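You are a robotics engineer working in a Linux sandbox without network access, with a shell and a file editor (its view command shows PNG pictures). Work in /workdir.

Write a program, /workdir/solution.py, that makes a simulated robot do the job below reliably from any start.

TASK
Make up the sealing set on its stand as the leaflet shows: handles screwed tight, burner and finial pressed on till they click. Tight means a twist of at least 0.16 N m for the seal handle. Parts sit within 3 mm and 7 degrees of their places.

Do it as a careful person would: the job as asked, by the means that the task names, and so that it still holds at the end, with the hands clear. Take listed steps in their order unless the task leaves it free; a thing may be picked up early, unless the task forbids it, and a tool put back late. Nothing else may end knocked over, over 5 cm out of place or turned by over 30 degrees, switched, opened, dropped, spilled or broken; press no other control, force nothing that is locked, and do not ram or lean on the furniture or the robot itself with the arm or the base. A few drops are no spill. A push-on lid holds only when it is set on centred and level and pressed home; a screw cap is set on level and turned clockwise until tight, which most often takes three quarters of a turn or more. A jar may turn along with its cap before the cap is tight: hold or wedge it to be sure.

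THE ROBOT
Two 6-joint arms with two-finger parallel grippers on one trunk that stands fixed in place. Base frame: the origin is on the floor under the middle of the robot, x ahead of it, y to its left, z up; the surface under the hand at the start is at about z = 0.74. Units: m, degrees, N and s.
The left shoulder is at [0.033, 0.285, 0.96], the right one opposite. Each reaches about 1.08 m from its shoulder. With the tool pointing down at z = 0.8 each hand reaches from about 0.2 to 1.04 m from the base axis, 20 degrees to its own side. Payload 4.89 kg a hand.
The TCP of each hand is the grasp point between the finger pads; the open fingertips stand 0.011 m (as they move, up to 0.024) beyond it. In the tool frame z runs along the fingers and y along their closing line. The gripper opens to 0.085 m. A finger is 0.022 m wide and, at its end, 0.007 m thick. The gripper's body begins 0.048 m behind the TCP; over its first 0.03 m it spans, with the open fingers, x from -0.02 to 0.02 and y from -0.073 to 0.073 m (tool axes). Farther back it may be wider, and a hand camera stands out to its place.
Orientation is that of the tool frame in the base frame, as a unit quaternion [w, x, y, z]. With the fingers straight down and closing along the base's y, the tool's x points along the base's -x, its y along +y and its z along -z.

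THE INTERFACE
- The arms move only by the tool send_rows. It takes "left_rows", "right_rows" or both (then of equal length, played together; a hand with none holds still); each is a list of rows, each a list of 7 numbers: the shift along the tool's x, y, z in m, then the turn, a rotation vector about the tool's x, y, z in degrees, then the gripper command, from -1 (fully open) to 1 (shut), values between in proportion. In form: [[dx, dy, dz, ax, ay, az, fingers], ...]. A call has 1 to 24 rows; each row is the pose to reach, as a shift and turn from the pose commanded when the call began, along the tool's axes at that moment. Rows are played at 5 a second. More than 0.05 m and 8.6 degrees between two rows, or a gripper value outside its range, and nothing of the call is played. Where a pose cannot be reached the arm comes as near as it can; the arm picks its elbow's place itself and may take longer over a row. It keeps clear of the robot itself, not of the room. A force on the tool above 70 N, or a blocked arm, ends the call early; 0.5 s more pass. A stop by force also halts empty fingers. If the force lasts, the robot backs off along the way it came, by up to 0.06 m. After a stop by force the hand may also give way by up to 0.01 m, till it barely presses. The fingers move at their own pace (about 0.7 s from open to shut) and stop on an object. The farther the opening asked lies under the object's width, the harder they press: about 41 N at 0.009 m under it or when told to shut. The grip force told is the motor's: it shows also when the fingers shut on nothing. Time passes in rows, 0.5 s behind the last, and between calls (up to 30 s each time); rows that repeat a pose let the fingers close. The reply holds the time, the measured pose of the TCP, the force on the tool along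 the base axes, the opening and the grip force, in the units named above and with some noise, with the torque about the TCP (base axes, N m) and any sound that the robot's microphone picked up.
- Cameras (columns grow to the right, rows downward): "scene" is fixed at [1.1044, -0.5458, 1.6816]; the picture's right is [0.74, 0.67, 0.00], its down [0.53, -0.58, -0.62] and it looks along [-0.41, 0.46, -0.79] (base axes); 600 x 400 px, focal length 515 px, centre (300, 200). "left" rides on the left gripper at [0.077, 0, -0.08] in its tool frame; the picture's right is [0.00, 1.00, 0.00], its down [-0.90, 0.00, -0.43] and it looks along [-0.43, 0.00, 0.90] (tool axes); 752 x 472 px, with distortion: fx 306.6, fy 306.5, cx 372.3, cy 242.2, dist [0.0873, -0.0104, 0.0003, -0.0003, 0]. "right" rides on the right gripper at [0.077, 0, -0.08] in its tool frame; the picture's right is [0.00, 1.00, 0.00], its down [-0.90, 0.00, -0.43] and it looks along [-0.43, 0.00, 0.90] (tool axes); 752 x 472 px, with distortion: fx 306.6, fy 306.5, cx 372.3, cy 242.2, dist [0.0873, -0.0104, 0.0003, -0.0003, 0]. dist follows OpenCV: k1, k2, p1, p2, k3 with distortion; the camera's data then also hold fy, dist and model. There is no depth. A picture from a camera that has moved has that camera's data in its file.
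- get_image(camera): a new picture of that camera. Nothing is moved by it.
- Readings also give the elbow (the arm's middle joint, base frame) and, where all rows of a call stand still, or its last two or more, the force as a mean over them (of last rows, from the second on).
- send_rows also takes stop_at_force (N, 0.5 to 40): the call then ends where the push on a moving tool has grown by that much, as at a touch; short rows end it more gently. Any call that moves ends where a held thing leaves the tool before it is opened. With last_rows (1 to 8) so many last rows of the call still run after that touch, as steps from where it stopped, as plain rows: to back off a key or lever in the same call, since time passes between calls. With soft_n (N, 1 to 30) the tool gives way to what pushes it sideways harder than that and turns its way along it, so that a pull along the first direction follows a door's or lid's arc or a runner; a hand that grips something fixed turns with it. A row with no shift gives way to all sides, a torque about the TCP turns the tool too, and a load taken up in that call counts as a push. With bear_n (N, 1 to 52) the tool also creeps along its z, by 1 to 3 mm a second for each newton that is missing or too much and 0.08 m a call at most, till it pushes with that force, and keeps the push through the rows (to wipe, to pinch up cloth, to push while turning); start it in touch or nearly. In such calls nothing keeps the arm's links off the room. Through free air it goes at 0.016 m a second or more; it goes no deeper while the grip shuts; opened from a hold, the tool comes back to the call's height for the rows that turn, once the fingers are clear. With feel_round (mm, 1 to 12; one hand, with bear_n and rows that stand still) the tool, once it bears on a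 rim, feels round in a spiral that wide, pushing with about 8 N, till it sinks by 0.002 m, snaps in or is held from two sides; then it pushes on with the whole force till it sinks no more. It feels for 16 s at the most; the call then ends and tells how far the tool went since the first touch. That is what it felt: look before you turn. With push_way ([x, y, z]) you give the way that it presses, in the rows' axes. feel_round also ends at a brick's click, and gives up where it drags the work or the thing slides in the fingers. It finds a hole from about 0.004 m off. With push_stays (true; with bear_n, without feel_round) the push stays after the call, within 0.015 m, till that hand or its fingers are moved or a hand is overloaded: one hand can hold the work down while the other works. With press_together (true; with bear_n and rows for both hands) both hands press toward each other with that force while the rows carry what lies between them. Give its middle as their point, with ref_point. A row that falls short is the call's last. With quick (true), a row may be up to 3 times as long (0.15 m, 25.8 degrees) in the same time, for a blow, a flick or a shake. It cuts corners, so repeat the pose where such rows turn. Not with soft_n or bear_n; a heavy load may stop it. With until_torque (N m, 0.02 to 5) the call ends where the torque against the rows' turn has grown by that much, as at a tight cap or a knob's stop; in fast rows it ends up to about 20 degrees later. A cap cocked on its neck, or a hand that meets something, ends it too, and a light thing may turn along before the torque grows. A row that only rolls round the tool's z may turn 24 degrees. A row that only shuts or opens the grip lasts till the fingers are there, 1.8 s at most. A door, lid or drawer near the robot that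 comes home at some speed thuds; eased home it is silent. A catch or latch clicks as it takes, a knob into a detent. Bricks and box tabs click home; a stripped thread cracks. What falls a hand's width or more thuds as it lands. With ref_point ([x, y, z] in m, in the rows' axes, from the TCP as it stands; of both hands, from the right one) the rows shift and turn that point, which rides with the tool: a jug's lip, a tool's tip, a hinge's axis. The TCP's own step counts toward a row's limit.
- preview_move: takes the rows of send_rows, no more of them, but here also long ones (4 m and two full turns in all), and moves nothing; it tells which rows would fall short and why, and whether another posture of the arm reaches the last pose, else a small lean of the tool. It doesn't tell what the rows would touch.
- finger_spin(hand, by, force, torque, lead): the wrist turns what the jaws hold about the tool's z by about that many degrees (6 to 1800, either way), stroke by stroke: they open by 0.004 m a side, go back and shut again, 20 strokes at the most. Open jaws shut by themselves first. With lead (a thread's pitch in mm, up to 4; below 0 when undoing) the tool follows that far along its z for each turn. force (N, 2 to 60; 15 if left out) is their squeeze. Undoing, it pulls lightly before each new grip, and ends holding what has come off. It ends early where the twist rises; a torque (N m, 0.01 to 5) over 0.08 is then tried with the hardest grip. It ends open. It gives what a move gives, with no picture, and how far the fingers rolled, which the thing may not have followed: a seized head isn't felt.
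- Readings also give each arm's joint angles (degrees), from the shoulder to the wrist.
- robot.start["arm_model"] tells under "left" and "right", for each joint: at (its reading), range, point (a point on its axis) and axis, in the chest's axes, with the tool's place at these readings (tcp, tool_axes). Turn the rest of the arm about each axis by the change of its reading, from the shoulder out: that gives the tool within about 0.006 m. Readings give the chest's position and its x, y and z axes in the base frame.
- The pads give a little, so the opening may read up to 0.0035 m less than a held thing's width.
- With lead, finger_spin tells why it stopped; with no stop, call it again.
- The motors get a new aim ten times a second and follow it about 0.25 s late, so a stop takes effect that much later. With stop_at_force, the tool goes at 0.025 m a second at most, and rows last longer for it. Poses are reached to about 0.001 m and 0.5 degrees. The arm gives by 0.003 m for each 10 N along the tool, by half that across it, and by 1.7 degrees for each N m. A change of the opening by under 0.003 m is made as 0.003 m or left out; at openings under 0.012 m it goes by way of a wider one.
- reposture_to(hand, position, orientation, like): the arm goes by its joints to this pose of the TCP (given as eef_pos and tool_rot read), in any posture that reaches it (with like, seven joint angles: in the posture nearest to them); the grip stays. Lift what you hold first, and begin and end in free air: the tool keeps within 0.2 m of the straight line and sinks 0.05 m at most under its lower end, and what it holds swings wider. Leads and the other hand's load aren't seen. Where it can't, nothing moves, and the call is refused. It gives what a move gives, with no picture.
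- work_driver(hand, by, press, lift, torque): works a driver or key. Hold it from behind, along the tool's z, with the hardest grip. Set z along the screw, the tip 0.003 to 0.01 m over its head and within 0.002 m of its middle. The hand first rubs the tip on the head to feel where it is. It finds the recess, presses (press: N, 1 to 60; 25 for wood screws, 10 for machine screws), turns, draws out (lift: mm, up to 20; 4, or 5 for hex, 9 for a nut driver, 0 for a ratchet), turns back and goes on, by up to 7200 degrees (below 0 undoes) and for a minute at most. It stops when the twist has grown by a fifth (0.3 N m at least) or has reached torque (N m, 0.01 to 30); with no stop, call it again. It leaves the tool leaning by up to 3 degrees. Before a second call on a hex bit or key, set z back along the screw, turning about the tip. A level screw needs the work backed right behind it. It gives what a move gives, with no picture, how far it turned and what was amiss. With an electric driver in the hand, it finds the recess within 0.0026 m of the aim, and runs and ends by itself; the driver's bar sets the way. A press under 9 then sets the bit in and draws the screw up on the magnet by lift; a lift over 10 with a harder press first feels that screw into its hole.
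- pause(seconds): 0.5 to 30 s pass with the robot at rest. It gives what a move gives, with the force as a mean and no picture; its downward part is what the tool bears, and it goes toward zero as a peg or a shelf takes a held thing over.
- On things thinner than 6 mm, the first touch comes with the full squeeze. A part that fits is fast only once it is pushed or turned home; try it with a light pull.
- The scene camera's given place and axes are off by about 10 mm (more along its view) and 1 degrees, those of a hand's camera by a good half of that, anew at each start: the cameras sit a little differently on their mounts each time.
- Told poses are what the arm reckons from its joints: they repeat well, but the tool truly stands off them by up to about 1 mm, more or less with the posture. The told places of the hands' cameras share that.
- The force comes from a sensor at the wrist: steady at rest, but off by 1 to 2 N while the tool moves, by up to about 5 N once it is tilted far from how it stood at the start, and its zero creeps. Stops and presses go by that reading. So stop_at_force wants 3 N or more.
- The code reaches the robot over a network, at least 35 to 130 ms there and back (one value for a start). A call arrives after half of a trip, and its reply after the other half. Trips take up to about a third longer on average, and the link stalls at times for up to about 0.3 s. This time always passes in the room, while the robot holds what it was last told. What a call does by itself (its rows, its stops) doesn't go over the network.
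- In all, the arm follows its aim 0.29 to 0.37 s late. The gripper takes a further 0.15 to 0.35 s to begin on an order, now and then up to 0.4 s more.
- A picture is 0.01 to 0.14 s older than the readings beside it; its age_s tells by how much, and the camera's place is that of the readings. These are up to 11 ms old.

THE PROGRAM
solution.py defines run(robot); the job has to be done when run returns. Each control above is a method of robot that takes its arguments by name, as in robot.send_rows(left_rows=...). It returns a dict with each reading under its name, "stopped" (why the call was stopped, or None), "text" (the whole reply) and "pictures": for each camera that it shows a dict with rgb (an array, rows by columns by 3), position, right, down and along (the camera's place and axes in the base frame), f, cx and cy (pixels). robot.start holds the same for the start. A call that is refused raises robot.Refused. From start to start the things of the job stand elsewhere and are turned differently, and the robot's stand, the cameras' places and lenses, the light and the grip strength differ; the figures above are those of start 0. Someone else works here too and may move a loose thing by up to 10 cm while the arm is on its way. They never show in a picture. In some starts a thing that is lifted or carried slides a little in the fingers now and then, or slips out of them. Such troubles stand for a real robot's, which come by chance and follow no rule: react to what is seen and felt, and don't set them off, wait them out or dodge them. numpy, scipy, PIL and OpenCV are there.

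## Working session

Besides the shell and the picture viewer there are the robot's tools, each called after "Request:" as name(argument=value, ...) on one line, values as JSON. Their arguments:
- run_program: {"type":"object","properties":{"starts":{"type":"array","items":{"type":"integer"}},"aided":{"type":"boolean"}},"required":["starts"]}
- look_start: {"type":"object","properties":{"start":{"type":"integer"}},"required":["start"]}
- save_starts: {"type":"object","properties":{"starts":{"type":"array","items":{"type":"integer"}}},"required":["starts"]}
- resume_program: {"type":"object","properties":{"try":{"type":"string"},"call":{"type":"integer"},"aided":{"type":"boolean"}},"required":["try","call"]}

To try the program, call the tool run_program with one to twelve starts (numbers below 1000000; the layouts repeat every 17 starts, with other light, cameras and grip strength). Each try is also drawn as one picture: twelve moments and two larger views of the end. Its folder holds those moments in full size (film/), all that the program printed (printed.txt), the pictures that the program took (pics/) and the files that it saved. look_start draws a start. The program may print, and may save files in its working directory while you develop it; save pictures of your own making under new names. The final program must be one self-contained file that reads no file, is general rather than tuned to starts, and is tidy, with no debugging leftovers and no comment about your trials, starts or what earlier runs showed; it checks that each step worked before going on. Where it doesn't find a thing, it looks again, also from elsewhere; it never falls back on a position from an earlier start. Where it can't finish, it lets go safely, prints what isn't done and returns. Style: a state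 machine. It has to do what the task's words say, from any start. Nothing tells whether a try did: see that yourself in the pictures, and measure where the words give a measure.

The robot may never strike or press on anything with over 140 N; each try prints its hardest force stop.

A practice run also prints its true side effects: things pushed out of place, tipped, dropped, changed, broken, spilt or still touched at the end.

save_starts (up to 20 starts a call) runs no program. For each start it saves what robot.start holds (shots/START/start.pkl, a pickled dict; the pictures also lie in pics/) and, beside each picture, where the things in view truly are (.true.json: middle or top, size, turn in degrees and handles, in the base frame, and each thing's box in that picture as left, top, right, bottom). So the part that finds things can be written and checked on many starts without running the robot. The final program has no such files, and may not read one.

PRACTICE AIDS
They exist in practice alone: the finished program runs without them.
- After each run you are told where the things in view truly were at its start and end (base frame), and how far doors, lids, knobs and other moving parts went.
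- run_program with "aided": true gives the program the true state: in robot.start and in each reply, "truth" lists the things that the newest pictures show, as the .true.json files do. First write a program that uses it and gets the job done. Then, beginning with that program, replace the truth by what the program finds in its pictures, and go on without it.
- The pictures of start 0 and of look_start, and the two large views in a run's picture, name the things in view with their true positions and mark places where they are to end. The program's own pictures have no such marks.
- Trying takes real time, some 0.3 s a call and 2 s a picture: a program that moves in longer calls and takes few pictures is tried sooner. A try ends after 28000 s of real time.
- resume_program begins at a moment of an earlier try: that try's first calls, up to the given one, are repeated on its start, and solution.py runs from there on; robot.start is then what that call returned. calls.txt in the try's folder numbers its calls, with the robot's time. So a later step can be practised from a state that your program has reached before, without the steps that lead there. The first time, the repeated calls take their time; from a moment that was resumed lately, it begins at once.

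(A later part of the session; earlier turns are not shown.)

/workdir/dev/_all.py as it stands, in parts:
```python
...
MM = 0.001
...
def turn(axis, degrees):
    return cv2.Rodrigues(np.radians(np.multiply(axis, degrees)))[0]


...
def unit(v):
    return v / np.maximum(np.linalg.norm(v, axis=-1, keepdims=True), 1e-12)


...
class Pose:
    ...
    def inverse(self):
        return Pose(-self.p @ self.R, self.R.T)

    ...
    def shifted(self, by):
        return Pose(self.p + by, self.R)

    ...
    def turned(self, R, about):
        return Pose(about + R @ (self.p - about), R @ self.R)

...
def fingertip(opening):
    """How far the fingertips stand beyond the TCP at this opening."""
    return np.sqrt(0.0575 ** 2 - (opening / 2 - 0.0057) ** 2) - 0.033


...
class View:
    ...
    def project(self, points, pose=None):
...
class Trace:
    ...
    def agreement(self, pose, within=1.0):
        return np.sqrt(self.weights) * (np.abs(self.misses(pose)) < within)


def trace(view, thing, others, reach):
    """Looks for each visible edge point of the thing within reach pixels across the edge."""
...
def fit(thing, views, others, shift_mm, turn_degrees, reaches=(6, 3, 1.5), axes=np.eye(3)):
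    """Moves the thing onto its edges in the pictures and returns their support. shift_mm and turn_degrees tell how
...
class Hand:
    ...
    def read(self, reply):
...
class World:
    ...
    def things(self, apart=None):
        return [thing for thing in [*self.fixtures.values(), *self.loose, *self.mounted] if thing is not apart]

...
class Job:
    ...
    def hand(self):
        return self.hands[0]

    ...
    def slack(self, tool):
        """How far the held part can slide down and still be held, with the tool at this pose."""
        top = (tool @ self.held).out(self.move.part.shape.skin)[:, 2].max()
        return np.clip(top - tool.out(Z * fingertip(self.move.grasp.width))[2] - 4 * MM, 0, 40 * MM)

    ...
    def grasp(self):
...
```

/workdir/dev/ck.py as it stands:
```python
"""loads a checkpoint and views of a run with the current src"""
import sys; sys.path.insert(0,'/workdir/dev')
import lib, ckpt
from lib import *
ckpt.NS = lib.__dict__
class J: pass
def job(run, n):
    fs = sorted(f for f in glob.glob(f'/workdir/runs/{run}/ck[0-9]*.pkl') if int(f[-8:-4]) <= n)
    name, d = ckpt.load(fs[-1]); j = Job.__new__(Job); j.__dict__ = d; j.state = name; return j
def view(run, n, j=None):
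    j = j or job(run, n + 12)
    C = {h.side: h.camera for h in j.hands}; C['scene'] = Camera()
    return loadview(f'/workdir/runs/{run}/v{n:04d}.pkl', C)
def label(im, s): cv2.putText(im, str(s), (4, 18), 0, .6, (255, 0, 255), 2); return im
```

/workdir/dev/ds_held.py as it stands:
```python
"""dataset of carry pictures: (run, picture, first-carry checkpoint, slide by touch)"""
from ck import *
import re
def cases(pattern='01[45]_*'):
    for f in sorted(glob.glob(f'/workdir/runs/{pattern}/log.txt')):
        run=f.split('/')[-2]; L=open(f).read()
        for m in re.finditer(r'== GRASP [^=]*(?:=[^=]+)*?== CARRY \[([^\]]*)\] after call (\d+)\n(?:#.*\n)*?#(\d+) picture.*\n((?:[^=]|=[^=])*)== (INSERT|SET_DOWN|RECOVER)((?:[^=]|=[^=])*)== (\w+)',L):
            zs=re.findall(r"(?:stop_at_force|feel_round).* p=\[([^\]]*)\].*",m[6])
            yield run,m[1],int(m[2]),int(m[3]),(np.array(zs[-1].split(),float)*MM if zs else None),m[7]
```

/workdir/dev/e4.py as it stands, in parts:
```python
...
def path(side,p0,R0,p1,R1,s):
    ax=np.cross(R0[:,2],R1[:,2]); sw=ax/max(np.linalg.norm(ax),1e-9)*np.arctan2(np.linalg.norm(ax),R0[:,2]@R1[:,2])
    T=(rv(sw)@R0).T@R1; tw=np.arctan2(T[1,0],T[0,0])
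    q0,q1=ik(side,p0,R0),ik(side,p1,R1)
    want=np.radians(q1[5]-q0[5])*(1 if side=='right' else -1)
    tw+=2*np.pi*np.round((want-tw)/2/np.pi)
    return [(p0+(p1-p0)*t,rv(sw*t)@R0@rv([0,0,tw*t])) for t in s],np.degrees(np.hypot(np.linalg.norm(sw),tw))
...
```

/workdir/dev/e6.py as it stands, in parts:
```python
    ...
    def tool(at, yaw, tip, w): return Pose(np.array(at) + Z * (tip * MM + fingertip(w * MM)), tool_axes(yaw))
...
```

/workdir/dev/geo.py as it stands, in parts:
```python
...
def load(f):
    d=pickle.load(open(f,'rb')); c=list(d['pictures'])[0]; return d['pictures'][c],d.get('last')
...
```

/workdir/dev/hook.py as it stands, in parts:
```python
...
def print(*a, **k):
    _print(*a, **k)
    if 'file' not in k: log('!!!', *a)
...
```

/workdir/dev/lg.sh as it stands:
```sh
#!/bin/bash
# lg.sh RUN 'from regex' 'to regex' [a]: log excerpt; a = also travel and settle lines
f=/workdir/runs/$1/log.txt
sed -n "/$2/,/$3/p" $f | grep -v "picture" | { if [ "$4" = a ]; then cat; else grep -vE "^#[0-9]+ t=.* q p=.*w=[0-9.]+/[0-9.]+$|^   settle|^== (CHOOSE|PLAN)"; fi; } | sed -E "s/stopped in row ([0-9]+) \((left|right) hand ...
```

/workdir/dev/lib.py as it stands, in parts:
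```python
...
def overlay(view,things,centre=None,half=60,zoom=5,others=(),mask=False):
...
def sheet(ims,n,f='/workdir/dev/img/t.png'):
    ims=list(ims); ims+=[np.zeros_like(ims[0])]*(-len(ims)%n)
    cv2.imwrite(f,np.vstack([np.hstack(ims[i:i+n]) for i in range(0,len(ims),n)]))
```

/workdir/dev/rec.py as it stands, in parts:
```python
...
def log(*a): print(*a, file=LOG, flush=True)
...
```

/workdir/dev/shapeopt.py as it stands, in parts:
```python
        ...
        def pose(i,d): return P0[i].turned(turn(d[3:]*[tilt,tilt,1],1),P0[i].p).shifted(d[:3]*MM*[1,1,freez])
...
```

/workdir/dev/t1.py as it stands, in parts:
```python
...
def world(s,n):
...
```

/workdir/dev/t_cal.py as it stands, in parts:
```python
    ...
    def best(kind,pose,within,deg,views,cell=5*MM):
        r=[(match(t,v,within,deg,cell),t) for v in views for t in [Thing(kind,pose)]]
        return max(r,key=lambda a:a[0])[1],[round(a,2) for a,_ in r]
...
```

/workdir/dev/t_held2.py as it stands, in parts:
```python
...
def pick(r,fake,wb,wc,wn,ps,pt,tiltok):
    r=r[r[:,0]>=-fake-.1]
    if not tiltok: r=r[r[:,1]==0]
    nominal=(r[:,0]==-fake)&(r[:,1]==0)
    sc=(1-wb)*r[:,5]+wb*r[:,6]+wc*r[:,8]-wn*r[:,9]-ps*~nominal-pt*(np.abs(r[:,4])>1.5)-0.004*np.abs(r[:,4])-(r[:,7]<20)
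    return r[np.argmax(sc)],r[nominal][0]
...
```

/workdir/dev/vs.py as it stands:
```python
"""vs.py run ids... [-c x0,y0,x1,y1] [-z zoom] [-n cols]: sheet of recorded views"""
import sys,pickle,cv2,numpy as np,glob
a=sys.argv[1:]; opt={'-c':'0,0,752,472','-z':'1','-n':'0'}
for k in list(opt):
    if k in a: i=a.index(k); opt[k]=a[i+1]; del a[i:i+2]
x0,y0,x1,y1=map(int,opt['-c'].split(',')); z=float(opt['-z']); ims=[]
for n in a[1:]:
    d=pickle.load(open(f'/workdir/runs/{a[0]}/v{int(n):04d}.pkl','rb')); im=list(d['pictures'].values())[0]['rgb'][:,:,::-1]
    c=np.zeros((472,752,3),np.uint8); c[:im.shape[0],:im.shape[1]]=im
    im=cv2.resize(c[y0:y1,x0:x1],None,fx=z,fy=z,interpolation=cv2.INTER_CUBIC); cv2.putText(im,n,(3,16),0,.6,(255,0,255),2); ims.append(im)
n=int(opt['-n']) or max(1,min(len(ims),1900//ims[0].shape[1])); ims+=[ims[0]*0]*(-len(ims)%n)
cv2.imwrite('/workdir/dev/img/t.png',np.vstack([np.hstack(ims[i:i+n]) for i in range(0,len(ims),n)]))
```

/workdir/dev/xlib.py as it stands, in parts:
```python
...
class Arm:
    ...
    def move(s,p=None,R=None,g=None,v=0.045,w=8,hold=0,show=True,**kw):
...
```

View /workdir/dev/img/t.png

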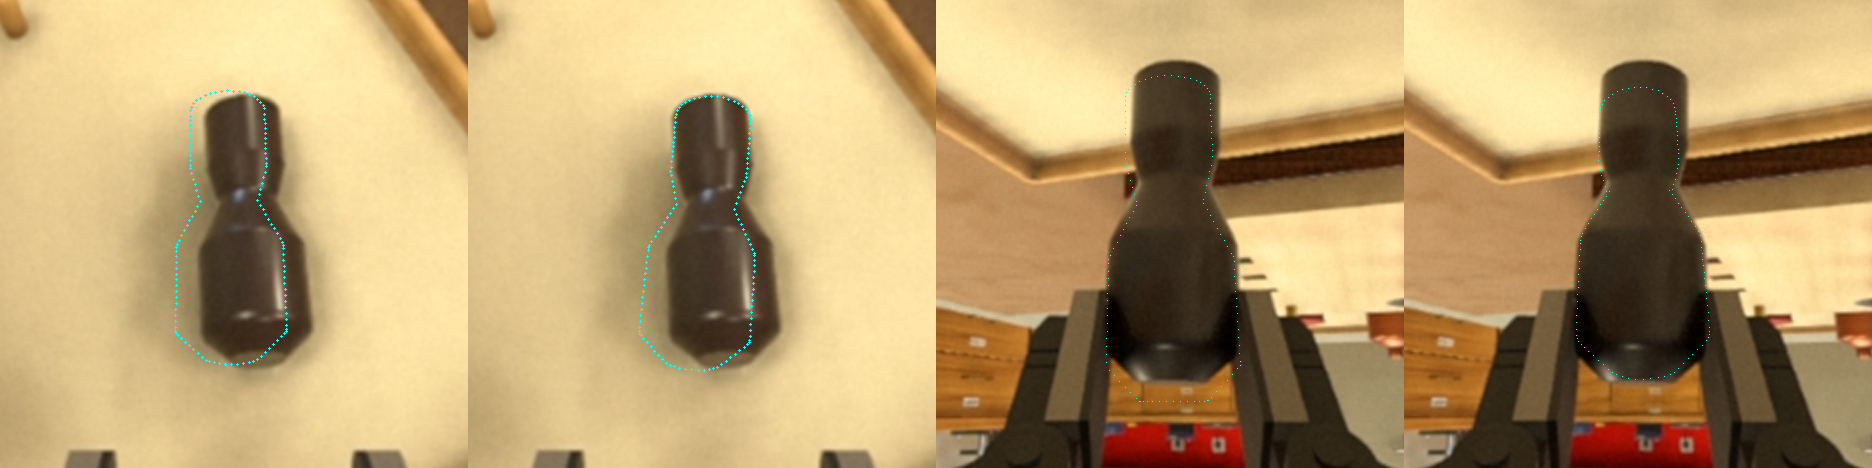

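```bash
cd /workdir/dev && ls *.py | tr '\n' ' '; cat t_held.py 2>/dev/null; sed -n '/^class Shape/,$p' ../src/a_head.py
```

```text
_all.py ba.py ck.py ckpt.py ds_held.py e1.py e2.py e3.py e4.py e5.py e6.py e7.py ed.py fake.py geo.py hook.py kin.py lib.py m1.py rec.py shapeopt.py standfit.py t1.py t2.py t3.py t_cal.py t_chk.py t_col.py t_col2.py t_held.py t_held2.py t_leaf.py t_lie.py t_lie2.py t_m1.py t_m2.py t_m3.py t_m4.py t_m5.py t_mc.py t_plan.py t_q.py t_q2.py t_search.py t_shape.py t_tray.py t_tray2.py t_tray3.py t_world.py vs.py xlib.py from ds_held import *
def balanced(traces, pose, within=1.0):
    agree = np.concatenate([np.sqrt(t.weights) * (np.abs(t.misses(pose)) < within) for t in traces])
    normals = np.vstack([t.normals for t in traces])
    mean = agree.sum() / max(len(agree), 1)
    A = normals.T * agree @ normals + 2 * mean * np.eye(2); N = normals.T @ normals + 2 * np.eye(2)
    return float(np.linalg.eigvals(np.linalg.solve(N, A)).real.min())
def silhouette(view, part):
    mask = np.zeros(view.free.shape, np.uint8)
    for piece in part.shape.pieces:
        for hull in piece.hulls(): view.fill(mask, part.pose.out(hull), 1)
    return mask > 0
def cands(part, held, view, others, span):
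    view.carried = [part]
    axes, turns, first = view.tool.R, part.shape.square, view.tool @ held
    part.pose = first; area = silhouette(view, part).sum()
    col = view.materials[part.shape.material] > 0
    bright = view.rgb.max(axis=2) > 0.3 * view.camera.wood.max()
    rows = []
    for slide in np.r_[0, np.arange(-21, span, 3)]:
        for degrees in (0, -8, 8, -16, 16):
            part.pose = first.turned(turn(axes[:, 1], degrees), view.tool.out(Z*0.012)).shifted(-Z * slide * MM)
            share, count = fit(part, [view], others, (0.2, 0.5, 1.5), (0.3, 3 if degrees else 0.3, 0.7 * turns), (5, 2.5, 1.5), axes)
            t = trace(view, part, others, 1.5); m = silhouette(view, part)
            dd=(part.pose.out(part.shape.middle)-first.out(part.shape.middle))/MM
            tilt=Rotation.from_matrix(part.pose.R@first.R.T).as_rotvec(degrees=True)@axes[:,1]
            rows.append((slide, degrees, -dd[2], dd@axes[:,0], tilt, share, balanced([t], part.pose) if count else 0, count, (col&m).sum()/area, (~col&bright&m).sum()/area, m.sum()/area))
    return np.array(rows)
k=int(sys.argv[1])
for i,(run,name,n0,n,tool,nxt) in enumerate(cases()):
    if i%2!=k: continue
    j=job(run,n0); v=view(run,n,j); p=j.move.part; held=j.held
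    tip=j.move.grasp.tool.out(Z*fingertip(j.move.grasp.width)); pitch=angle_between(j.move.grasp.tool.R[:,2],-Z)
    span=(p.shape.height-tip[2])/MM if pitch<40 else 20
    truth=None if tool is None else (tool[2]-(j.move.goal@held.inverse()).p[2])/MM
    pickle.dump((run,name,n,truth,nxt,pitch,tip/MM,span,cands(p,held,v,j.world.things(p),span)),open(f'/tmp/held_{i}.pkl','wb'))
class Shape:
    """Pieces that make up a thing, and rims: edges drawn anticlockwise about their darker side."""

    def __init__(self, *pieces, rims=(), step=1.5 * MM, outlined=True):
        self.pieces, self.rims, self.step, self.outlined = pieces, list(rims), step, outlined
        self.low = np.min([piece.low for piece in pieces], axis=0)
        self.high = np.max([piece.high for piece in pieces], axis=0)
        self.middle = (self.low + self.high) / 2
        self.height = self.high[2]
        self.size = length(self.high - self.middle)
        self.skin = np.vstack([piece.skin(2.5 * MM) for piece in pieces])


class Part(Shape):
    """A loose part of the set, standing on z = 0. grips are the stretches of its axis where it can be held, as
    (from, to, width, cost); work is the fingertips' height and the width with which it is screwed or pressed on;
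    tilts are the angles at which it can come to rest."""

    def __init__(self, material, *pieces, grips, work=None, tilts=(0, 90), square=False, reversible=False, **look):
        super().__init__(*pieces, **look)
        self.material, self.grips, self.work, self.tilts = material, grips, work, tilts
        self.square, self.reversible = square, reversible


def round_rim(x, y, z, radius, step=1.5, facing=1):
    points, tangents = circle(np.array([x, y, z]) * MM, radius * MM, step * MM)
    return points, facing * tangents, facing


def square_rim(x, y, z, half_x, half_y, step=2.0, dark_inside=True):
    corners = np.array([[x + i * half_x, y + j * half_y, z] for i, j in ((-1, -1), (1, -1), (1, 1), (-1, 1))]) * MM
    corners = corners if dark_inside else corners[::-1]
    sides = [line(a, b, step * MM, min(0.15, 2 * MM / length(b - a))) for a, b in zip(corners, np.roll(corners, -1, 0))]
    return *(np.vstack(each) for each in zip(*sides)), 1


def bore(radius, z=0):
    """The rim of a bore in a part's underside (z = 0) or top."""
    return round_rim(0, 0, z, radius, 1, facing=1 if z else -1)


class Thing:
    def __init__(self, kind, pose):
        self.kind, self.pose, self.shape = kind, pose, SHAPES[kind]

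    @property
    def middle(self):
        return self.pose.out(self.shape.middle)

    @property
    def axis(self):
        return self.pose.R[:, 2]

    def at(self, pose):
        return Thing(self.kind, pose)

    def is_near(self, other):
        return length(self.middle - other.middle) < 4 * MM and angle_between(self.axis, other.axis) < 25

    def distance(self, points):
        local = self.pose.into(points)
        return np.min([piece.distance(local) for piece in self.shape.pieces], axis=0)

    @property
    def skin(self):
        return self.pose.out(self.shape.skin)

    @property
    def inside(self):
        return self.pose.out(self.shape.skin[::7] * 0.7 + self.shape.middle * 0.3)

    @property
    def tilt(self):
        return angle_between(self.axis, Z)

    def edges(self, eye):
        """Points and directions of the edges that face the eye, and which of them are rims."""
        shape, eye = self.shape, self.pose.into(eye)
        outline = [e for piece in shape.pieces for e in piece.edges(eye, shape.step)] if shape.outlined else []
        rims = [(points, tangents) for points, tangents, facing in shape.rims
                if facing * unit(eye - points[0])[2] > 0.25]
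        points, tangents = (np.vstack(each) for each in zip((np.zeros((0, 3)),) * 2, *outline, *rims))
        is_rim = np.arange(len(points)) >= sum(len(edge[0]) for edge in outline)
        return self.pose.out(points), tangents @ self.pose.R.T, is_rim

    def hides(self, points, eye, margin):
        """Which of the points lie behind this thing, seen from the eye."""
        hidden = np.zeros(len(points), bool)
        start = self.pose.into(points)
        sight = unit(self.pose.into(eye) - start) + 1e-12
        for piece in self.shape.pieces:
            a, b = (piece.low - margin - start) / sight, (piece.high + margin - start) / sight
            enter, leave = np.maximum(np.minimum(a, b).max(axis=1), 0), np.maximum(a, b).min(axis=1)
            hit = leave > enter
            if isinstance(piece, Lathe) and hit.any():
                way = enter[hit, None] + (leave - enter)[hit, None] * np.linspace(0, 1, 30)
                hit[hit] = piece.contains(start[hit, None] + way[..., None] * sight[hit, None], margin).any(axis=1)
            hidden |= hit
        return hidden
```

```bash
cd /workdir/dev && cat ds_held.py | head -40; cat > t_h3.py <<'EOF'
"""fit_held candidates on all recorded carries with slanted goals/picks"""
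from ck import *
import re
def parts(tr,pose,part,view):
    along=unit(view.project(part.middle+MM*part.axis)-view.project(part.middle))
    a=tr.agreement(pose); e=np.abs(tr.normals@along)>.7
    return a.mean() if len(a) else 0,(a[e].sum()+2*(a.mean() if len(a) else 0))/(e.sum()+2),e.sum(),len(a)
out=[]
for d in sorted(glob.glob('/workdir/runs/01[4-9]_*')):
    run=os.path.basename(d); L=open(d+'/log.txt').read()
    for m in re.finditer(r'== CARRY \[([^]]*)\] after call (\d+)\n(?:#\d+ t=.*\n)*#(\d+) picture',L):
        name,n0,n=m.group(1),int(m.group(2)),int(m.group(3))
        j=job(run,n0)
        if j.state!='carry' or j.held is None: continue
        v=view(run,n,j); p=j.move.part; mv=j.move
        if not max(mv.grasp.width-6*MM,3*MM)<v.opening: continue
        upright=min(mv.pick.R[2,2],mv.goal.R[2,2])>.99
        if upright!=(sys.argv[1]=='u'): continue
        others=j.world.things(p); slack=j.slack(mv.goal@j.held.inverse()); v.carried=[p]
        first,axes,pads=v.tool@j.held,v.tool.R,v.tool.out(Z*(fingertip(v.opening)-10*MM))
        rows=[]
        for slide,deg in itertools.product(range(-4,int(slack/MM)+8,4),(0,) if upright else (0,-8,8,-16,16)):
            p.pose=first.turned(turn(axes[:,1],deg),pads).shifted(-Z*slide*MM)
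            if upright: fit(p,[v],others,(0.2,0.5,2),(0.3,0.3,0.7*p.shape.square),(5,2.5,1.5),axes)
            else: fit(p,[v],others,(1,0.5,1.5),(0.7,3 if deg else 0.7,0.7),(5,2.5,1.5),axes)
            tilt=Rotation.from_matrix(p.pose.R@first.R.T).as_rotvec(degrees=True)@axes[:,1]
            rows.append((slide,deg,(first.p-p.pose.p)[2]/MM,tilt,*parts(trace(v,p,others,1.5),p.pose,p,v)))
        out.append((run,name,n,np.array(rows)))
pickle.dump(out,open(f'/tmp/h3{sys.argv[1]}.pkl','wb'))
EOF
(python t_h3.py u & python t_h3.py s; wait); cat > t_h4.py <<'EOF'
import pickle,numpy as np,sys
np.set_printoptions(precision=2,suppress=True,linewidth=220)
for k in 'su':
  D=pickle.load(open(f'/tmp/h3{k}.pkl','rb')); print(k,len(D))
  for run,name,n,R in D:
    pen=.1*((R[:,0]!=0)|(R[:,1]!=0))+.003*abs(R[:,1]); ok=R[:,7]>20
    a=np.argmax(R[:,4]*ok-pen); b=np.argmax((R[:,4]+np.minimum(R[:,4],R[:,5]))/2*ok-pen); z=np.flatnonzero(pen==0)[0]
    if a!=z or b!=z or R[z,5]<.4: print(run,name,n,'nom',R[z,2:7],'old',R[a,2:7] if a!=z else '-','new',R[b,2:7] if b!=a else '=')
EOF
python t_h4.py
```

```text
"""dataset of carry pictures: (run, picture, first-carry checkpoint, slide by touch)"""
from ck import *
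import re
def cases(pattern='01[45]_*'):
    for f in sorted(glob.glob(f'/workdir/runs/{pattern}/log.txt')):
        run=f.split('/')[-2]; L=open(f).read()
        for m in re.finditer(r'== GRASP [^=]*(?:=[^=]+)*?== CARRY \[([^\]]*)\] after call (\d+)\n(?:#.*\n)*?#(\d+) picture.*\n((?:[^=]|=[^=])*)== (INSERT|SET_DOWN|RECOVER)((?:[^=]|=[^=])*)== (\w+)',L):
            zs=re.findall(r"(?:stop_at_force|feel_round).* p=\[([^\]]*)\].*",m[6])
            yield run,m[1],int(m[2]),int(m[3]),(np.array(zs[-1].split(),float)*MM if zs else None),m[7]
s 21
014_start12 handle 3 237 nom [-0.09 -0.21  0.81  0.7  29.  ] old - new [-0.34 -1.62  0.88  0.99 28.  ]
015_start15 handle 3 207 nom [-2.04  0.02  0.8   0.72 28.  ] old - new [-5.65 15.09  0.92  1.   56.  ]
015_start7 handle 3 209 nom [-2.07  0.46  0.61  0.6  51.  ] old [-3.6   4.64  0.9   0.98 48.  ] new =
016_start21 handle 3 219 nom [ 0.4   0.05  0.55  0.49 29.  ] old [ 3.22 -0.    0.94  0.76 28.  ] new [ 3.62 -0.11  0.88  0.83 28.  ]
u 291
015_start13 baton 1 (red) 365 nom [-0.39 -0.01  0.72  0.54 10.  ] old - new [-2.42  0.04  0.76  0.93  5.  ]
015_start13 baton 2 (red) 378 nom [-0.42 -0.02  0.56  0.51 10.  ] old [-2.06  0.06  0.69  0.91  5.  ] new =
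015_start13 baton 2 (red) 396 nom [-0.23  0.01  0.75  0.26 15.  ] old - new =
015_start13 baton 2 (red) 408 nom [ 0.6   0.02  0.8   0.37 10.  ] old - new [ 3.41  0.02  0.83  0.61 10.  ]
015_start13 baton 4 (blue) 452 nom [ 0.33 -0.12  0.61  0.93 10.  ] old [-0.68  0.09  0.84  0.56 10.  ] new [ 0.33 -0.12  0.61  0.93 10.  ]
015_start15 lamp 280 nom [ 2.09  0.01  0.37  0.26 91.  ] old [ 5.3   0.04  0.77  0.77 91.  ] new =
015_start15 red spool 344 nom [ 1.86 -0.25  0.53  0.44 99.  ] old [  0.77  -0.38   0.78   0.9  100.  ] new =
015_start15 finial 357 nom [ 1.3  -0.01  0.63  0.73 34.  ] old [ 0.72  0.01  0.78  0.96 34.  ] new =
015_start15 baton 2 (red) 403 nom [-0.07  0.02  0.63  0.54 15.  ] old - new [39.99  0.02  0.7   0.95 10.  ]
015_start15 baton 2 (red) 413 nom [-0.7   0.01  0.68  0.26 15.  ] old - new [34.08 -0.02  0.65  0.78 10.  ]
015_start15 baton 2 (red) 423 nom [-0.01  0.    0.67  0.08 15.  ] old - new [37.62  0.07  0.71  0.77 15.  ]
015_start15 baton 2 (red) 429 nom [-0.37 -0.01  0.85  0.16 15.  ] old - new [28.34  0.    0.95  0.58 15.  ]
015_start15 baton 2 (red) 435 nom [-0.06  0.01  0.73  0.12 10.  ] old [30.33  0.06  0.87  0.72 15.  ] new =
015_start15 baton 2 (red) 441 nom [-0.23 -0.    0.72  0.12 10.  ] old - new [42.57 -0.03  0.65  0.43 15.  ]
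015_start15 baton 2 (red) 447 nom [-1.04 -0.01  0.72  0.17 10.  ] old - new [18.24  0.03  0.7   0.42 15.  ]
015_start15 baton 2 (red) 453 nom [-0.84 -0.    0.75  0.18 10.  ] old - new [23.43  0.    0.68  0.45 15.  ]
015_start15 baton 2 (red) 459 nom [-0.05 -0.01  0.75  0.16 10.  ] old - new [23.29  0.02  0.74  0.44 15.  ]
015_start3 handle 2 165 nom [ 0.36 -0.03  0.77  0.55 53.  ] old [-0.79  0.1   0.9   0.92 52.  ] new =
015_start5 green spool 369 nom [-1.16  0.    0.28  0.13 89.  ] old [-5.59  0.01  0.68  0.85 90.  ] new =
015_start5 baton 1 (red) 420 nom [-2.73 -0.09  0.55  0.87  5.  ] old [-1.72  0.05  0.73  0.92  5.  ] new =
015_start5 baton 2 (red) 443 nom [ 0.35 -0.02  0.61  0.49 10.  ] old [ 2.42 -0.05  0.74  0.62 10.  ] new =
015_start5 baton 3 (green) 468 nom [ 0.33  0.01  0.68  0.53 10.  ] old - new [-2.19  0.06  0.74  0.93  5.  ]
015_start5 baton 4 (blue) 481 nom [ 0.06  0.01  0.44  0.48 10.  ] old [31.19  0.01  0.62  0.16 10.  ] new [ 7.27 -0.03  0.59  0.61 15.  ]
015_start7 lamp 283 nom [ 0.34  0.16  0.66  0.61 86.  ] old - new [ 0.76 -0.18  0.76  0.79 86.  ]
015_start7 baton 3 (green) 424 nom [ 0.22  0.03  0.51  0.35 15.  ] old [42.84  0.04  0.74  0.4  10.  ] new =
015_start7 baton 4 (blue) 467 nom [-0.49  0.02  0.75  0.2  15.  ] old [19.43  0.03  0.9   0.3  10.  ] new [11.54  0.02  0.87  0.65 10.  ]
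015_start8 baton 3 (green) 467 nom [-0.09 -0.01  0.47  0.85  5.  ] old [16.08  0.    0.74  0.53 10.  ] new [31.28  0.    0.71  0.61 10.  ]
015_start8 baton 4 (blue) 510 nom [-0.17 -0.01  0.5   0.86  5.  ] old [-3.23  0.11  0.77  0.75 10.  ] new =
015_start9 baton 2 (red) 388 nom [ 0.34 -0.01  0.54  0.54 15.  ] old [11.82  0.    0.75  0.67 10.  ] new =
016_start21 green spool 352 nom [ 1.56 -0.03  0.32  0.34 87.  ] old [-6.61 -0.05  0.46  0.42 90.  ] new =
016_start21 red spool 367 nom [ 1.78 -0.03  0.27  0.22 87.  ] old [-6.08 -0.02  0.45  0.43 90.  ] new =
016_start21 baton 1 (red) 413 nom [ 0.45  0.    0.7   0.43 15.  ] old - new [-5.18  0.02  0.78  0.64 10.  ]
016_start23 baton 1 (red) 363 nom [-0.19 -0.01  0.57  0.47 11.  ] old [ 0.14 -0.02  0.82  0.9  11.  ] new =
016_start23 baton 4 (blue) 402 nom [ 0.13 -0.    0.68  0.53 10.  ] old - new [-2.07  0.08  0.74  0.8  10.  ]
016_start32 die 1 46 nom [ 0.7  -0.06  0.82  0.62 49.  ] old - new [ 1.1  -0.13  0.89  0.82 49.  ]
```

```bash
cd /workdir/dev && cat > t2.py <<'EOF'
from ck import *
ims=[]
for run,n in (('016_start21',352),('016_start21',367),('015_start5',369),('015_start15',280)):
    j=job(run,n-1); v=view(run,n,j); p=j.move.part; p.pose=v.tool@j.held; v.carried=[p]
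    ims.append(label(overlay(v,[p],p.middle,115,2.05),n))
sheet(ims,4)
EOF
python t2.py; cd ..; W=170 dev/lg.sh 016_start21 'PLAN .green' 'PLAN .finial'
```

```text
 plan_step 1.1s: left cost 1.6 pitch 0 tip [0. 0. 6.] open 51.0 final True pick [892.3 282.57 740. ] yaw 45.0 goal [776.82 -31.16 768.56] yaw -26.7
== APPROACH [green spool] after call 344
== GRASP [green spool] after call 346
#348 t=751.5 l 14 {sf5} p=[891.5 283.6 768.5] F=[-0.5, -0.2, 0.9] T=[0.07, -0.06, 0.01] w=51.5/0.1
#349 t=753.5 l 1 {} p=[891.5 283.6 768.7] F=[-0.4, -0.5, 0.5] T=[0.11, -0.03, 0.01] w=40.9/37.8
== CARRY [green spool] after call 350
 fit_held 0.0s: d=[ 0.06 -0.43 -6.61] turn=[-0.02 -0.05 0. ] sup=(0.45992767810821533, 172)
 refit_stand 0.0s: True [ 718.33 -108.7 740.73] yaw 78.1
== INSERT [green spool] after call 352
#354 t=765.4 l 23 {sf4} p=[777.5 -30.4 796.7] F=[-1.0, -0.1, 0.7] T=[0.08, -0.13, 0.01] w=40.9/37.4 STOP23
 lower_to 0.0s: short 5.9 slid -6.6
#355 t=766.9 l 4 {'bear_n': 10, } p=[777.9 -31.2 796.9] F=[-3.1, -0.6, 8.0] T=[0.16, -0.02, 0.02] w=40.9/37.2
#356 t=768.0 l 3 {sf4} p=[777.8 -31.2 796.9] F=[-0.9, 0.3, 1.0] T=[0.0, -0.06, 0.0] w=40.9/37.7 STOP2
 lower_to 0.0s: short 6.1 slid -6.6
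#357 t=769.4 l 1 {} p=[777.9 -31.2 796.9] F=[-0.3, 0.3, -0.5] T=[-0.01, -0.03, 0.0] w=51.5/0.1
== CHECK [green spool] after call 358
 fit_seated 0.0s: green spool like 0.89 d=[ 0.91 -0.37 -0.5 ] at [ 87.83 -42.97 27.5 ]
 plan_step 1.2s: left cost 1.5 pitch 0 tip [0. 0. 6.] open 51.0 final True pick [811.64 93.11 745. ] yaw -15.0 goal [777.55 -31.23 785.73] yaw -26.9
== APPROACH [red spool] after call 359
== GRASP [red spool] after call 361
#363 t=779.7 l 13 {sf5} p=[812.1 93.2 773.4] F=[-0.9, -0.1, 0.7] T=[0.04, -0.11, 0.03] w=51.5/0.0
#364 t=782.0 l 1 {} p=[812.1 93.1 773.7] F=[-0.7, 0.2, 1.2] T=[-0.01, -0.09, 0.02] w=40.9/37.5
== CARRY [red spool] after call 365
 fit_held 0.0s: d=[ 0.04 -0.42 -6.09] turn=[-0.03 -0.02 0. ] sup=(0.44654181599617004, 172)
 refit_stand 0.0s: True [ 718.23 -108.7 740.7 ] yaw 78.1
== INSERT [red spool] after call 367
#369 t=792.1 l 17 {sf4} p=[778.3 -31.1 813.6] F=[-0.3, -0.2, 1.5] T=[0.04, -0.01, 0.0] w=40.9/37.4 STOP17
 lower_to 0.0s: short 5.3 slid -6.1
#370 t=793.6 l 4 {'bear_n': 10, } p=[778.4 -31.1 813.6] F=[-2.0, 1.2, 10.1] T=[0.08, 0.11, 0.0] w=40.9/37.9
#371 t=794.9 l 3 {sf4} p=[778.3 -31.1 813.6] F=[-0.5, 0.5, 1.0] T=[-0.02, -0.05, 0.0] w=40.9/38.0 STOP3
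 lower_to 0.0s: short 5.3 slid -6.1
#372 t=796.3 l 1 {} p=[778.3 -31.1 813.6] F=[-0.1, -0.1, 0.6] T=[0.05, 0.0, 0.0] w=51.5/0.0
== CHECK [red spool] after call 373
 fit_seated 0.0s: red spool like 0.95 d=[ 0.31 0.33 -0.55] at [ 88.39 -42.24 44.45]
```

View /workdir/dev/img/t.png

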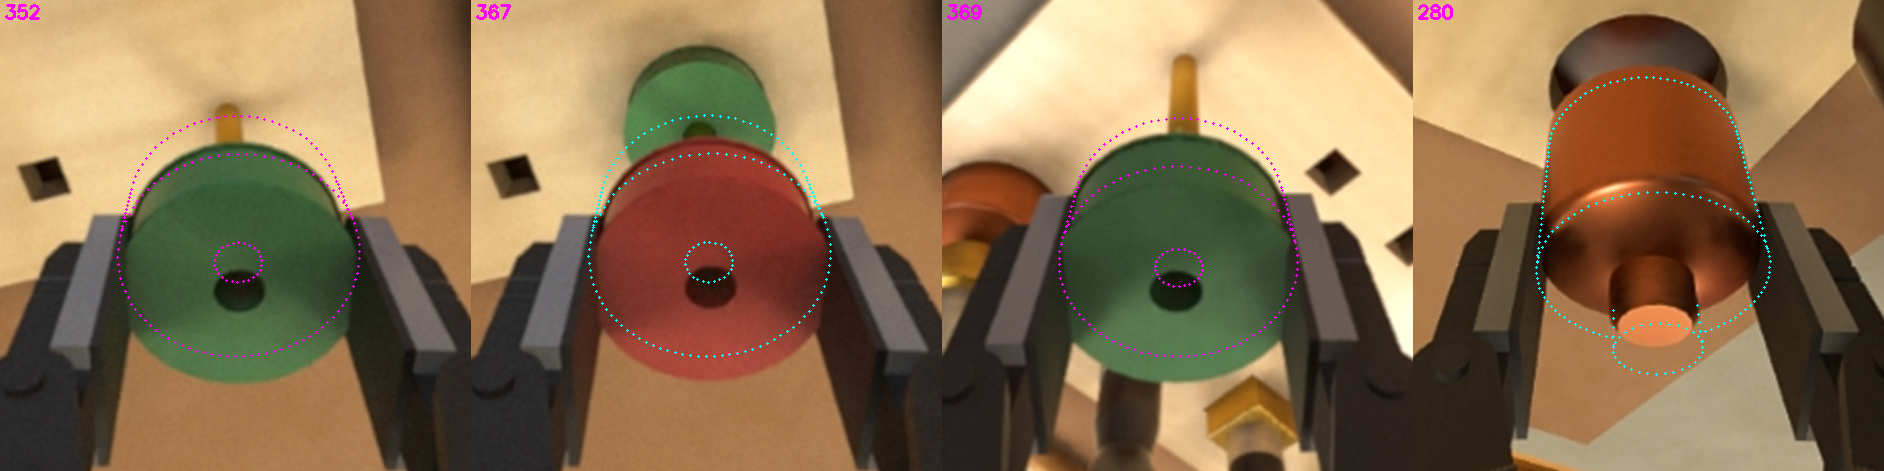

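```bash
cd /workdir/dev && cat > t2.py <<'EOF'
from ck import *
import re
for d in sorted(glob.glob('/workdir/runs/01[4-9]_*')):
    run=os.path.basename(d); L=open(d+'/log.txt').read()
    for m in re.finditer(r'== CARRY \[([a-z]* spool)\] after call (\d+)\n(?:#\d+ t=.*\n)*#(\d+) picture',L):
        name,n0,n=m.group(1),int(m.group(2)),int(m.group(3))
        j=job(run,n0); v=view(run,n,j); p=j.move.part; v.carried=[p]; first=v.tool@j.held; best=(0,)
        for dx in (-4,0,4):
            p.pose=first.shifted(v.tool.R[:,0]*dx*MM)
            s,c=fit(p,[v],j.world.things(p),(2,1,2),(1,4,0),(6,4,2.5,1.5),v.tool.R)
            if s>best[0]: best=s,p.pose
        h=v.tool.inverse()@best[1]
        tip=j.move.grasp.tool.out(Z*fingertip(j.move.grasp.width))*1000
        print(run,name[:3],n,j.hand.side[0],'w%.1f'%(v.opening*1000),tip,'%.2f'%best[0],(h.out(p.shape.middle)-j.held.out(p.shape.middle))*1000,Rotation.from_matrix(h.R@j.held.R.T).as_rotvec(degrees=True)[1].round(1))
EOF
python t2.py; grep fit_held ../runs/016_start21/log.txt | cut -c17-50 | paste - - -; grep calibrate ../runs/016_start21/log.txt
```

```text
014_start0 gre 351 l w40.0 [0. 0. 6.] 0.87 [ 0.4  -0.04 -0.95] -1.6
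014_start0 red 364 l w40.3 [0. 0. 6.] 0.81 [ 0.16 -0.08 -0.62] -1.6
014_start1 gre 324 r w39.2 [0. 0. 6.] 0.92 [ 0.29  0.01 -0.12] -0.7
014_start1 red 338 l w38.1 [0. 0. 6.] 0.85 [-0.59 -0.01  0.43] -1.1
015_start13 gre 316 l w39.7 [0. 0. 6.] 0.88 [-0.49  0.2   0.35] -0.8
015_start13 red 329 l w40.9 [0. 0. 6.] 0.89 [-0.59  0.14 -0.1 ] -0.7
015_start15 gre 331 l w40.4 [3. 0. 8.] 0.88 [ 0.33 -0.11  0.05] -0.7
015_start15 red 344 l w37.9 [3. 0. 8.] 0.88 [ 1.68 -0.06 -0.12] -0.9
015_start2 gre 334 l w40.7 [0. 0. 6.] 0.88 [ 0.49  0.43 -0.26] -0.9
015_start2 red 349 l w40.7 [0. 0. 6.] 0.83 [ 0.33  0.45 -0.24] -0.8
015_start3 gre 297 l w41.0 [0. 0. 6.] 0.88 [-0.28 -0.12  0.1 ] -0.7
015_start3 red 310 l w41.0 [0. 0. 6.] 0.86 [ 0.12 -0.09 -0.14] -0.5
015_start5 gre 369 l w38.1 [0. 0. 6.] 0.69 [-0.61 -0.34 -5.1 ] -0.6
015_start5 red 382 l w38.8 [0. 0. 6.] 0.76 [-0.13 -0.35 -0.04] -0.7
015_start7 gre 346 l w40.6 [0. 0. 6.] 0.79 [-0.48 -0.54  1.27] -2.1
015_start7 red 358 l w40.6 [0. 0. 6.] 0.81 [-0.53 -0.47  0.86] -0.5
015_start8 gre 392 l w38.1 [0. 0. 6.] 0.76 [-0.56 -0.33  0.26] -0.5
015_start8 red 405 l w40.8 [0. 0. 6.] 0.83 [-0.51 -0.41  0.42] -0.7
015_start9 gre 321 l w40.9 [0. 0. 6.] 0.84 [-0.08 -0.12  0.59] -0.5
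015_start9 red 336 l w40.9 [0. 0. 6.] 0.88 [-0.32 -0.07  0.17] -0.6
016_start21 gre 352 l w40.9 [0. 0. 6.] 0.81 [-4.93  0.4  -1.49] -1.9
016_start21 red 367 l w40.9 [0. 0. 6.] 0.78 [-4.07  0.32 -1.61] -2.2
016_start23 gre 307 l w38.1 [0. 0. 6.] 0.81 [-0.51 -0.09  0.12] -1.0
016_start23 red 320 l w40.8 [0. 0. 6.] 0.82 [-0.31 -0.05  0.21] -0.8
016_start32 gre 337 l w40.9 [3. 0. 8.] 0.88 [-0.15 -0.17  0.08] -0.3
016_start32 red 350 l w38.8 [3. 0. 8.] 0.83 [ 0.19 -0.17  0.25] -0.2
: d=[-0.03  0.01  0.47] turn=[-0.0	: d=[-0.08 -0.01  0.32] turn=[-0.0	: d=[-0.03 -0.06  0.16] turn=[-0.1
: d=[ 0.   -0.18  0.24] turn=[-0.0	: d=[-0.01 -0.13 -0.08] turn=[-0.0	: d=[-0.   -0.15 -0.16] turn=[-0. 
: d=[ 0.06 -0.05  1.3 ] turn=[-0.0	: d=[-0.02  0.07 -0.5 ] turn=[-0.5	: d=[-1.34 -0.27  1.36] turn=[-0.0
: d=[-0.56  0.49  7.22] turn=[ -0.	: d=[ 0.01 -0.41 -0.33] turn=[ 0.2	: d=[ 0.01 -0.1  -0.05] turn=[-0.1
: d=[-0.   -0.16  0.23] turn=[-0.1	: d=[-0.02 -0.04 11.34] turn=[ 0.0	: d=[ 0.01 -0.95 -0.37] turn=[ 0. 
: d=[ 0.06 -0.43 -6.61] turn=[-0.0	: d=[ 0.04 -0.42 -6.09] turn=[-0.0	: d=[0.02 0.4  1.05] turn=[ 0.01  
: d=[-0.02  0.08  0.45] turn=[-0.1	: d=[-0.04 -0.1   0.65] turn=[-0.0	: d=[-0.02  0.01 -0.6 ] turn=[ 0.0
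: d=[-0.02  0.02  0.76] turn=[-0.0		
   calibrate 0.2s: True [-1.01 -1.76 -4.67  0.09 -0.79  0.86] [ 716.48 -109.83  740.  ] tilt 0.0 az 0 yaw 77.9 wood [239.59 206.76 141.05]
   calibrate 0.2s: True [-6.6  12.81  2.51  0.22 -0.09 -0.33] [ 718.16 -109.36  740.24] tilt 0.0 az 0 yaw 78.3 wood [251.49 212.52 150.62]
```

```bash
cd /workdir && W=170 dev/lg.sh 016_start21 'PLAN .burner' 'PRESS' a; W=170 dev/lg.sh 016_start21 'APPROACH .green' 'INSERT' a;  python dev/vs.py 016_start21 315 346 352 359 361 367 -c 200,120,560,420 -z 1.7 -n 3; python - <<'EOF'
import pickle
for n in (315,352,367):
    d=pickle.load(open(f'/workdir/runs/016_start21/v{n:04d}.pkl','rb')); print({k:v for k,v in d['pictures']['left'].items() if k in('age_s','position','cx','cy')}, d['text'][:200])
EOF
```

```text
== PLAN [burner] after call 302
 plan_step 1.7s: left cost 4.4 pitch 0 tip [0. 0. 4.] open 35.0 final True pick [760.34 181.36 745. ] yaw -30.0 goal [694.29 -8.9 795.31] yaw -57.3
== APPROACH [burner] after call 302
#303 t=675.4 r 16 q p=[ 361.2 -600.4 1129.7] F=[0.1, -0.5, 0.0] T=[0.08, 0.01, 0.0] w=53.3/0.0
#304 t=679.0 l 14 q p=[759.3 180.2 837.1] F=[-0.3, 0.1, 0.5] T=[0.02, -0.03, 0.0] w=35.7/0.1
 settle 0.0s: burner like 0.84 d=[0.27 0.5 0. ] tilt 0
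 settle 0.0s: red spool like None d=[0. 0. 0.] tilt 0
 settle 0.0s: finial like None d=[0. 0. 0.] tilt 0
 settle 0.0s: snuffer like 0.69 d=[-0.01 0.34 0. ] tilt 0
 settle 0.0s: blue baton like 0.28 d=[-0.43 0.06 0. ] tilt 0
 settle 0.0s: red baton like 0.77 d=[-0.3 -0.43 0. ] tilt 0
 settle 0.0s: red baton like 0.3 d=[-0.15 1.09 0. ] tilt 0
 settle 0.0s: burner like 0.85 d=[-0.01 0. 0. ] tilt 0
== GRASP [burner] after call 305
#306 t=680.4 l 2 q p=[759.8 181.7 837.2] F=[-0.9, 0.3, 0.3] T=[-0.01, -0.12, 0.0] w=35.7/0.0
#307 t=684.0 l 14 {sf5} p=[760. 181.6 772.2] F=[-1.1, 0.2, 0.0] T=[0.0, -0.15, 0.01] w=35.7/0.0
#308 t=685.4 l 1 {} p=[760. 181.6 772.2] F=[-1.1, 0.0, 0.1] T=[0.0, -0.13, 0.01] w=25.7/37.7
#309 t=687.2 l 5 q p=[759.6 181.6 792. ] F=[-1.1, 0.5, -0.9] T=[-0.05, -0.15, -0.01] w=25.7/37.9
== CARRY [burner] after call 309
#310 t=690.7 l 13 q p=[693.3 -8.8 854.7] F=[-0.8, 0.4, 0.5] T=[-0.01, -0.12, -0.01] w=25.7/38.0
 fit_held 0.1s: d=[-0.02 -0.04 11.34] turn=[ 0.01 0. -0. ] sup=(0.5714027881622314, 139)
 refit_stand 0.0s: True [ 716.72 -108.23 740.51] yaw 78.2
 fit_seated 0.0s: lamp like 0.81 d=[ 0.65 -0.83 0. ] at [93.12 41.7 14. ]
== INSERT [burner] after call 311
#312 t=692.1 l 2 q p=[694.4 -8.5 855.7] F=[-1.4, -0.5, -0.2] T=[0.08, -0.2, 0.01] w=25.7/37.9
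#313 t=694.7 l 9 {sf4} p=[694.1 -8.5 831.8] F=[-0.6, 0.4, 0.6] T=[-0.02, -0.08, 0.01] w=25.7/37.5
#314 t=695.7 l 1 {sf4} p=[694.1 -8.7 829.8] F=[-0.4, 0.2, 0.6] T=[0.01, -0.05, 0.02] w=25.7/38.1
#315 t=696.6 l 1 {sf4} p=[694.2 -8.6 826.3] F=[-0.2, 0.6, -0.1] T=[-0.05, -0.06, -0.01] w=25.7/37.7
#316 t=697.6 l 1 {sf4} p=[694.1 -8.8 824.4] F=[-0.4, -0.1, 0.3] T=[0.03, -0.04, 0.01] w=25.7/37.5
#317 t=698.6 l 1 {sf4} p=[694.4 -8.6 822.6] F=[-0.6, 0.5, 2.5] T=[-0.01, -0.06, 0.03] w=25.7/38.0
#318 t=699.9 l 1 {sf4} p=[694.5 -8.6 822.6] F=[-0.5, 0.2, 1.5] T=[0.01, -0.09, 0.03] w=25.7/37.6 STOP1
 lower_to 0.0s: short -12.5 slid 11.3
#319 t=701.2 l 1 {} p=[694.4 -8.6 822.5] F=[-0.4, 0.5, 0.6] T=[-0.04, -0.05, 0.02] w=34.7/0.1
#320 t=703.0 l 5 q p=[694.2 -8.8 868. ] F=[-0.8, -0.6, -1.1] T=[0.1, -0.12, -0.01] w=34.7/0.0
== PRESS [burner] after call 320
== APPROACH [green spool] after call 344
#345 t=746.5 l 10 q p=[891.7 282.9 835.1] F=[-0.9, -0.2, 0.5] T=[0.05, -0.13, 0.01] w=51.5/0.1
 settle 0.0s: green spool like 1.0 d=[-0.65 0.88 0. ] tilt 0
 settle 0.0s: green spool like 1.0 d=[0. 0.01 0. ] tilt 0
 settle 0.0s: finial like 0.77 d=[-1.1 0.51 0. ] tilt 0
== GRASP [green spool] after call 346
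#347 t=747.9 l 2 q p=[891.6 283.6 835.5] F=[-0.5, -0.2, 0.2] T=[0.06, -0.07, 0.01] w=51.5/0.2
#348 t=751.5 l 14 {sf5} p=[891.5 283.6 768.5] F=[-0.5, -0.2, 0.9] T=[0.07, -0.06, 0.01] w=51.5/0.1
#349 t=753.5 l 1 {} p=[891.5 283.6 768.7] F=[-0.4, -0.5, 0.5] T=[0.11, -0.03, 0.01] w=40.9/37.8
#350 t=755.3 l 5 q p=[891.6 283.4 788.2] F=[-0.7, -0.6, -0.5] T=[0.1, -0.08, 0.0] w=40.9/37.7
== CARRY [green spool] after call 350
#351 t=758.5 l 12 q p=[776.5 -30.8 867.6] F=[-0.9, -0.4, 0.3] T=[0.08, -0.13, 0.01] w=40.9/37.3
 fit_held 0.0s: d=[ 0.06 -0.43 -6.61] turn=[-0.02 -0.05 0. ] sup=(0.45992767810821533, 172)
 refit_stand 0.0s: True [ 718.33 -108.7 740.73] yaw 78.1
== INSERT [green spool] after call 352Traceback (most recent call last):
  File "/workdir/dev/vs.py", line 8, in <module>
    d=pickle.load(open(f'/workdir/runs/{a[0]}/v{int(n):04d}.pkl','rb')); im=list(d['pictures'].values())[0]['rgb'][:,:,::-1]
                  ~~~~^^^^^^^^^^^^^^^^^^^^^^^^^^^^^^^^^^^^^^^^^^^^^^^^
FileNotFoundError: [Errno 2] No such file or directory: '/workdir/runs/016_start21/v0315.pkl'
Traceback (most recent call last):
  File "<stdin>", line 3, in <module>
FileNotFoundError: [Errno 2] No such file or directory: '/workdir/runs/016_start21/v0315.pkl'
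```

```bash
cd /workdir/dev && cat > t2.py <<'EOF'
from ck import *
import re
ims=[]; run='016_start21'; L=open(f'/workdir/runs/{run}/log.txt').read()
for m in re.finditer(r'== CARRY \[(lamp|burner|snuffer|green spool|red spool|finial)\] after call (\d+)\n(?:#\d+ t=.*\n)*#(\d+) picture',L):
    n=int(m[3]); j=job(run,n-1); v=view(run,n,j); p=j.move.part; p.pose=first=v.tool@j.held; v.carried=[p]
    im=overlay(v,[p,j.world.stand],v.tool.out(Z*.03),140,2.2,mask=True)
    best=(0,)
    for dx in (-8,-4,0,4,8):
        p.pose=first.shifted(v.tool.R[:,0]*dx*MM)
        s,c=fit(p,[v],j.world.things(p),(2,1,2),(1,4,0),(6,4,2.5,1.5),v.tool.R)
        if s>best[0]: best=s,p.pose
    h=v.tool.inverse()@best[1]
    print(m[1],j.hand.side,best[0],(h.out(p.shape.middle)-j.held.out(p.shape.middle))*1000,Rotation.from_matrix(h.R@j.held.R.T).as_rotvec(degrees=True)[1].round(1), j.held.p*1000, j.move.grasp.tool.inverse().p*1000)
    ims.append(label(im,f'{n} {j.hand.side}'))
sheet(ims,3)
EOF
python t2.py
```

```text
lamp right 0.8275146484375 [ 0.02 -0.07  0.17] -0.4 [-0.55  0.   42.  ] [ 0.    0.   42.19]
burner left 0.8406744003295898 [-4.18  0.26 -1.72] 1.0 [-0.41  0.   27.2 ] [ 0.    0.   28.03]
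snuffer left 0.8787878751754761 [-4.92  0.44 -1.43] 1.6 [ 0.17  0.   30.5 ] [ 0.    0.   30.38]
green spool left 0.8083868622779846 [-4.93  0.4  -1.49] -1.9 [-0.03  0.   28.7 ] [ 0.    0.   28.43]
red spool left 0.7819738388061523 [-4.12  0.33 -1.54] -2.2 [ 0.07  0.   28.7 ] [ 0.    0.   28.43]
finial left 0.9166666865348816 [-5.14  0.66 -0.88] 2.7 [-0.11  0.   28.3 ] [ 0.    0.   28.42]
```

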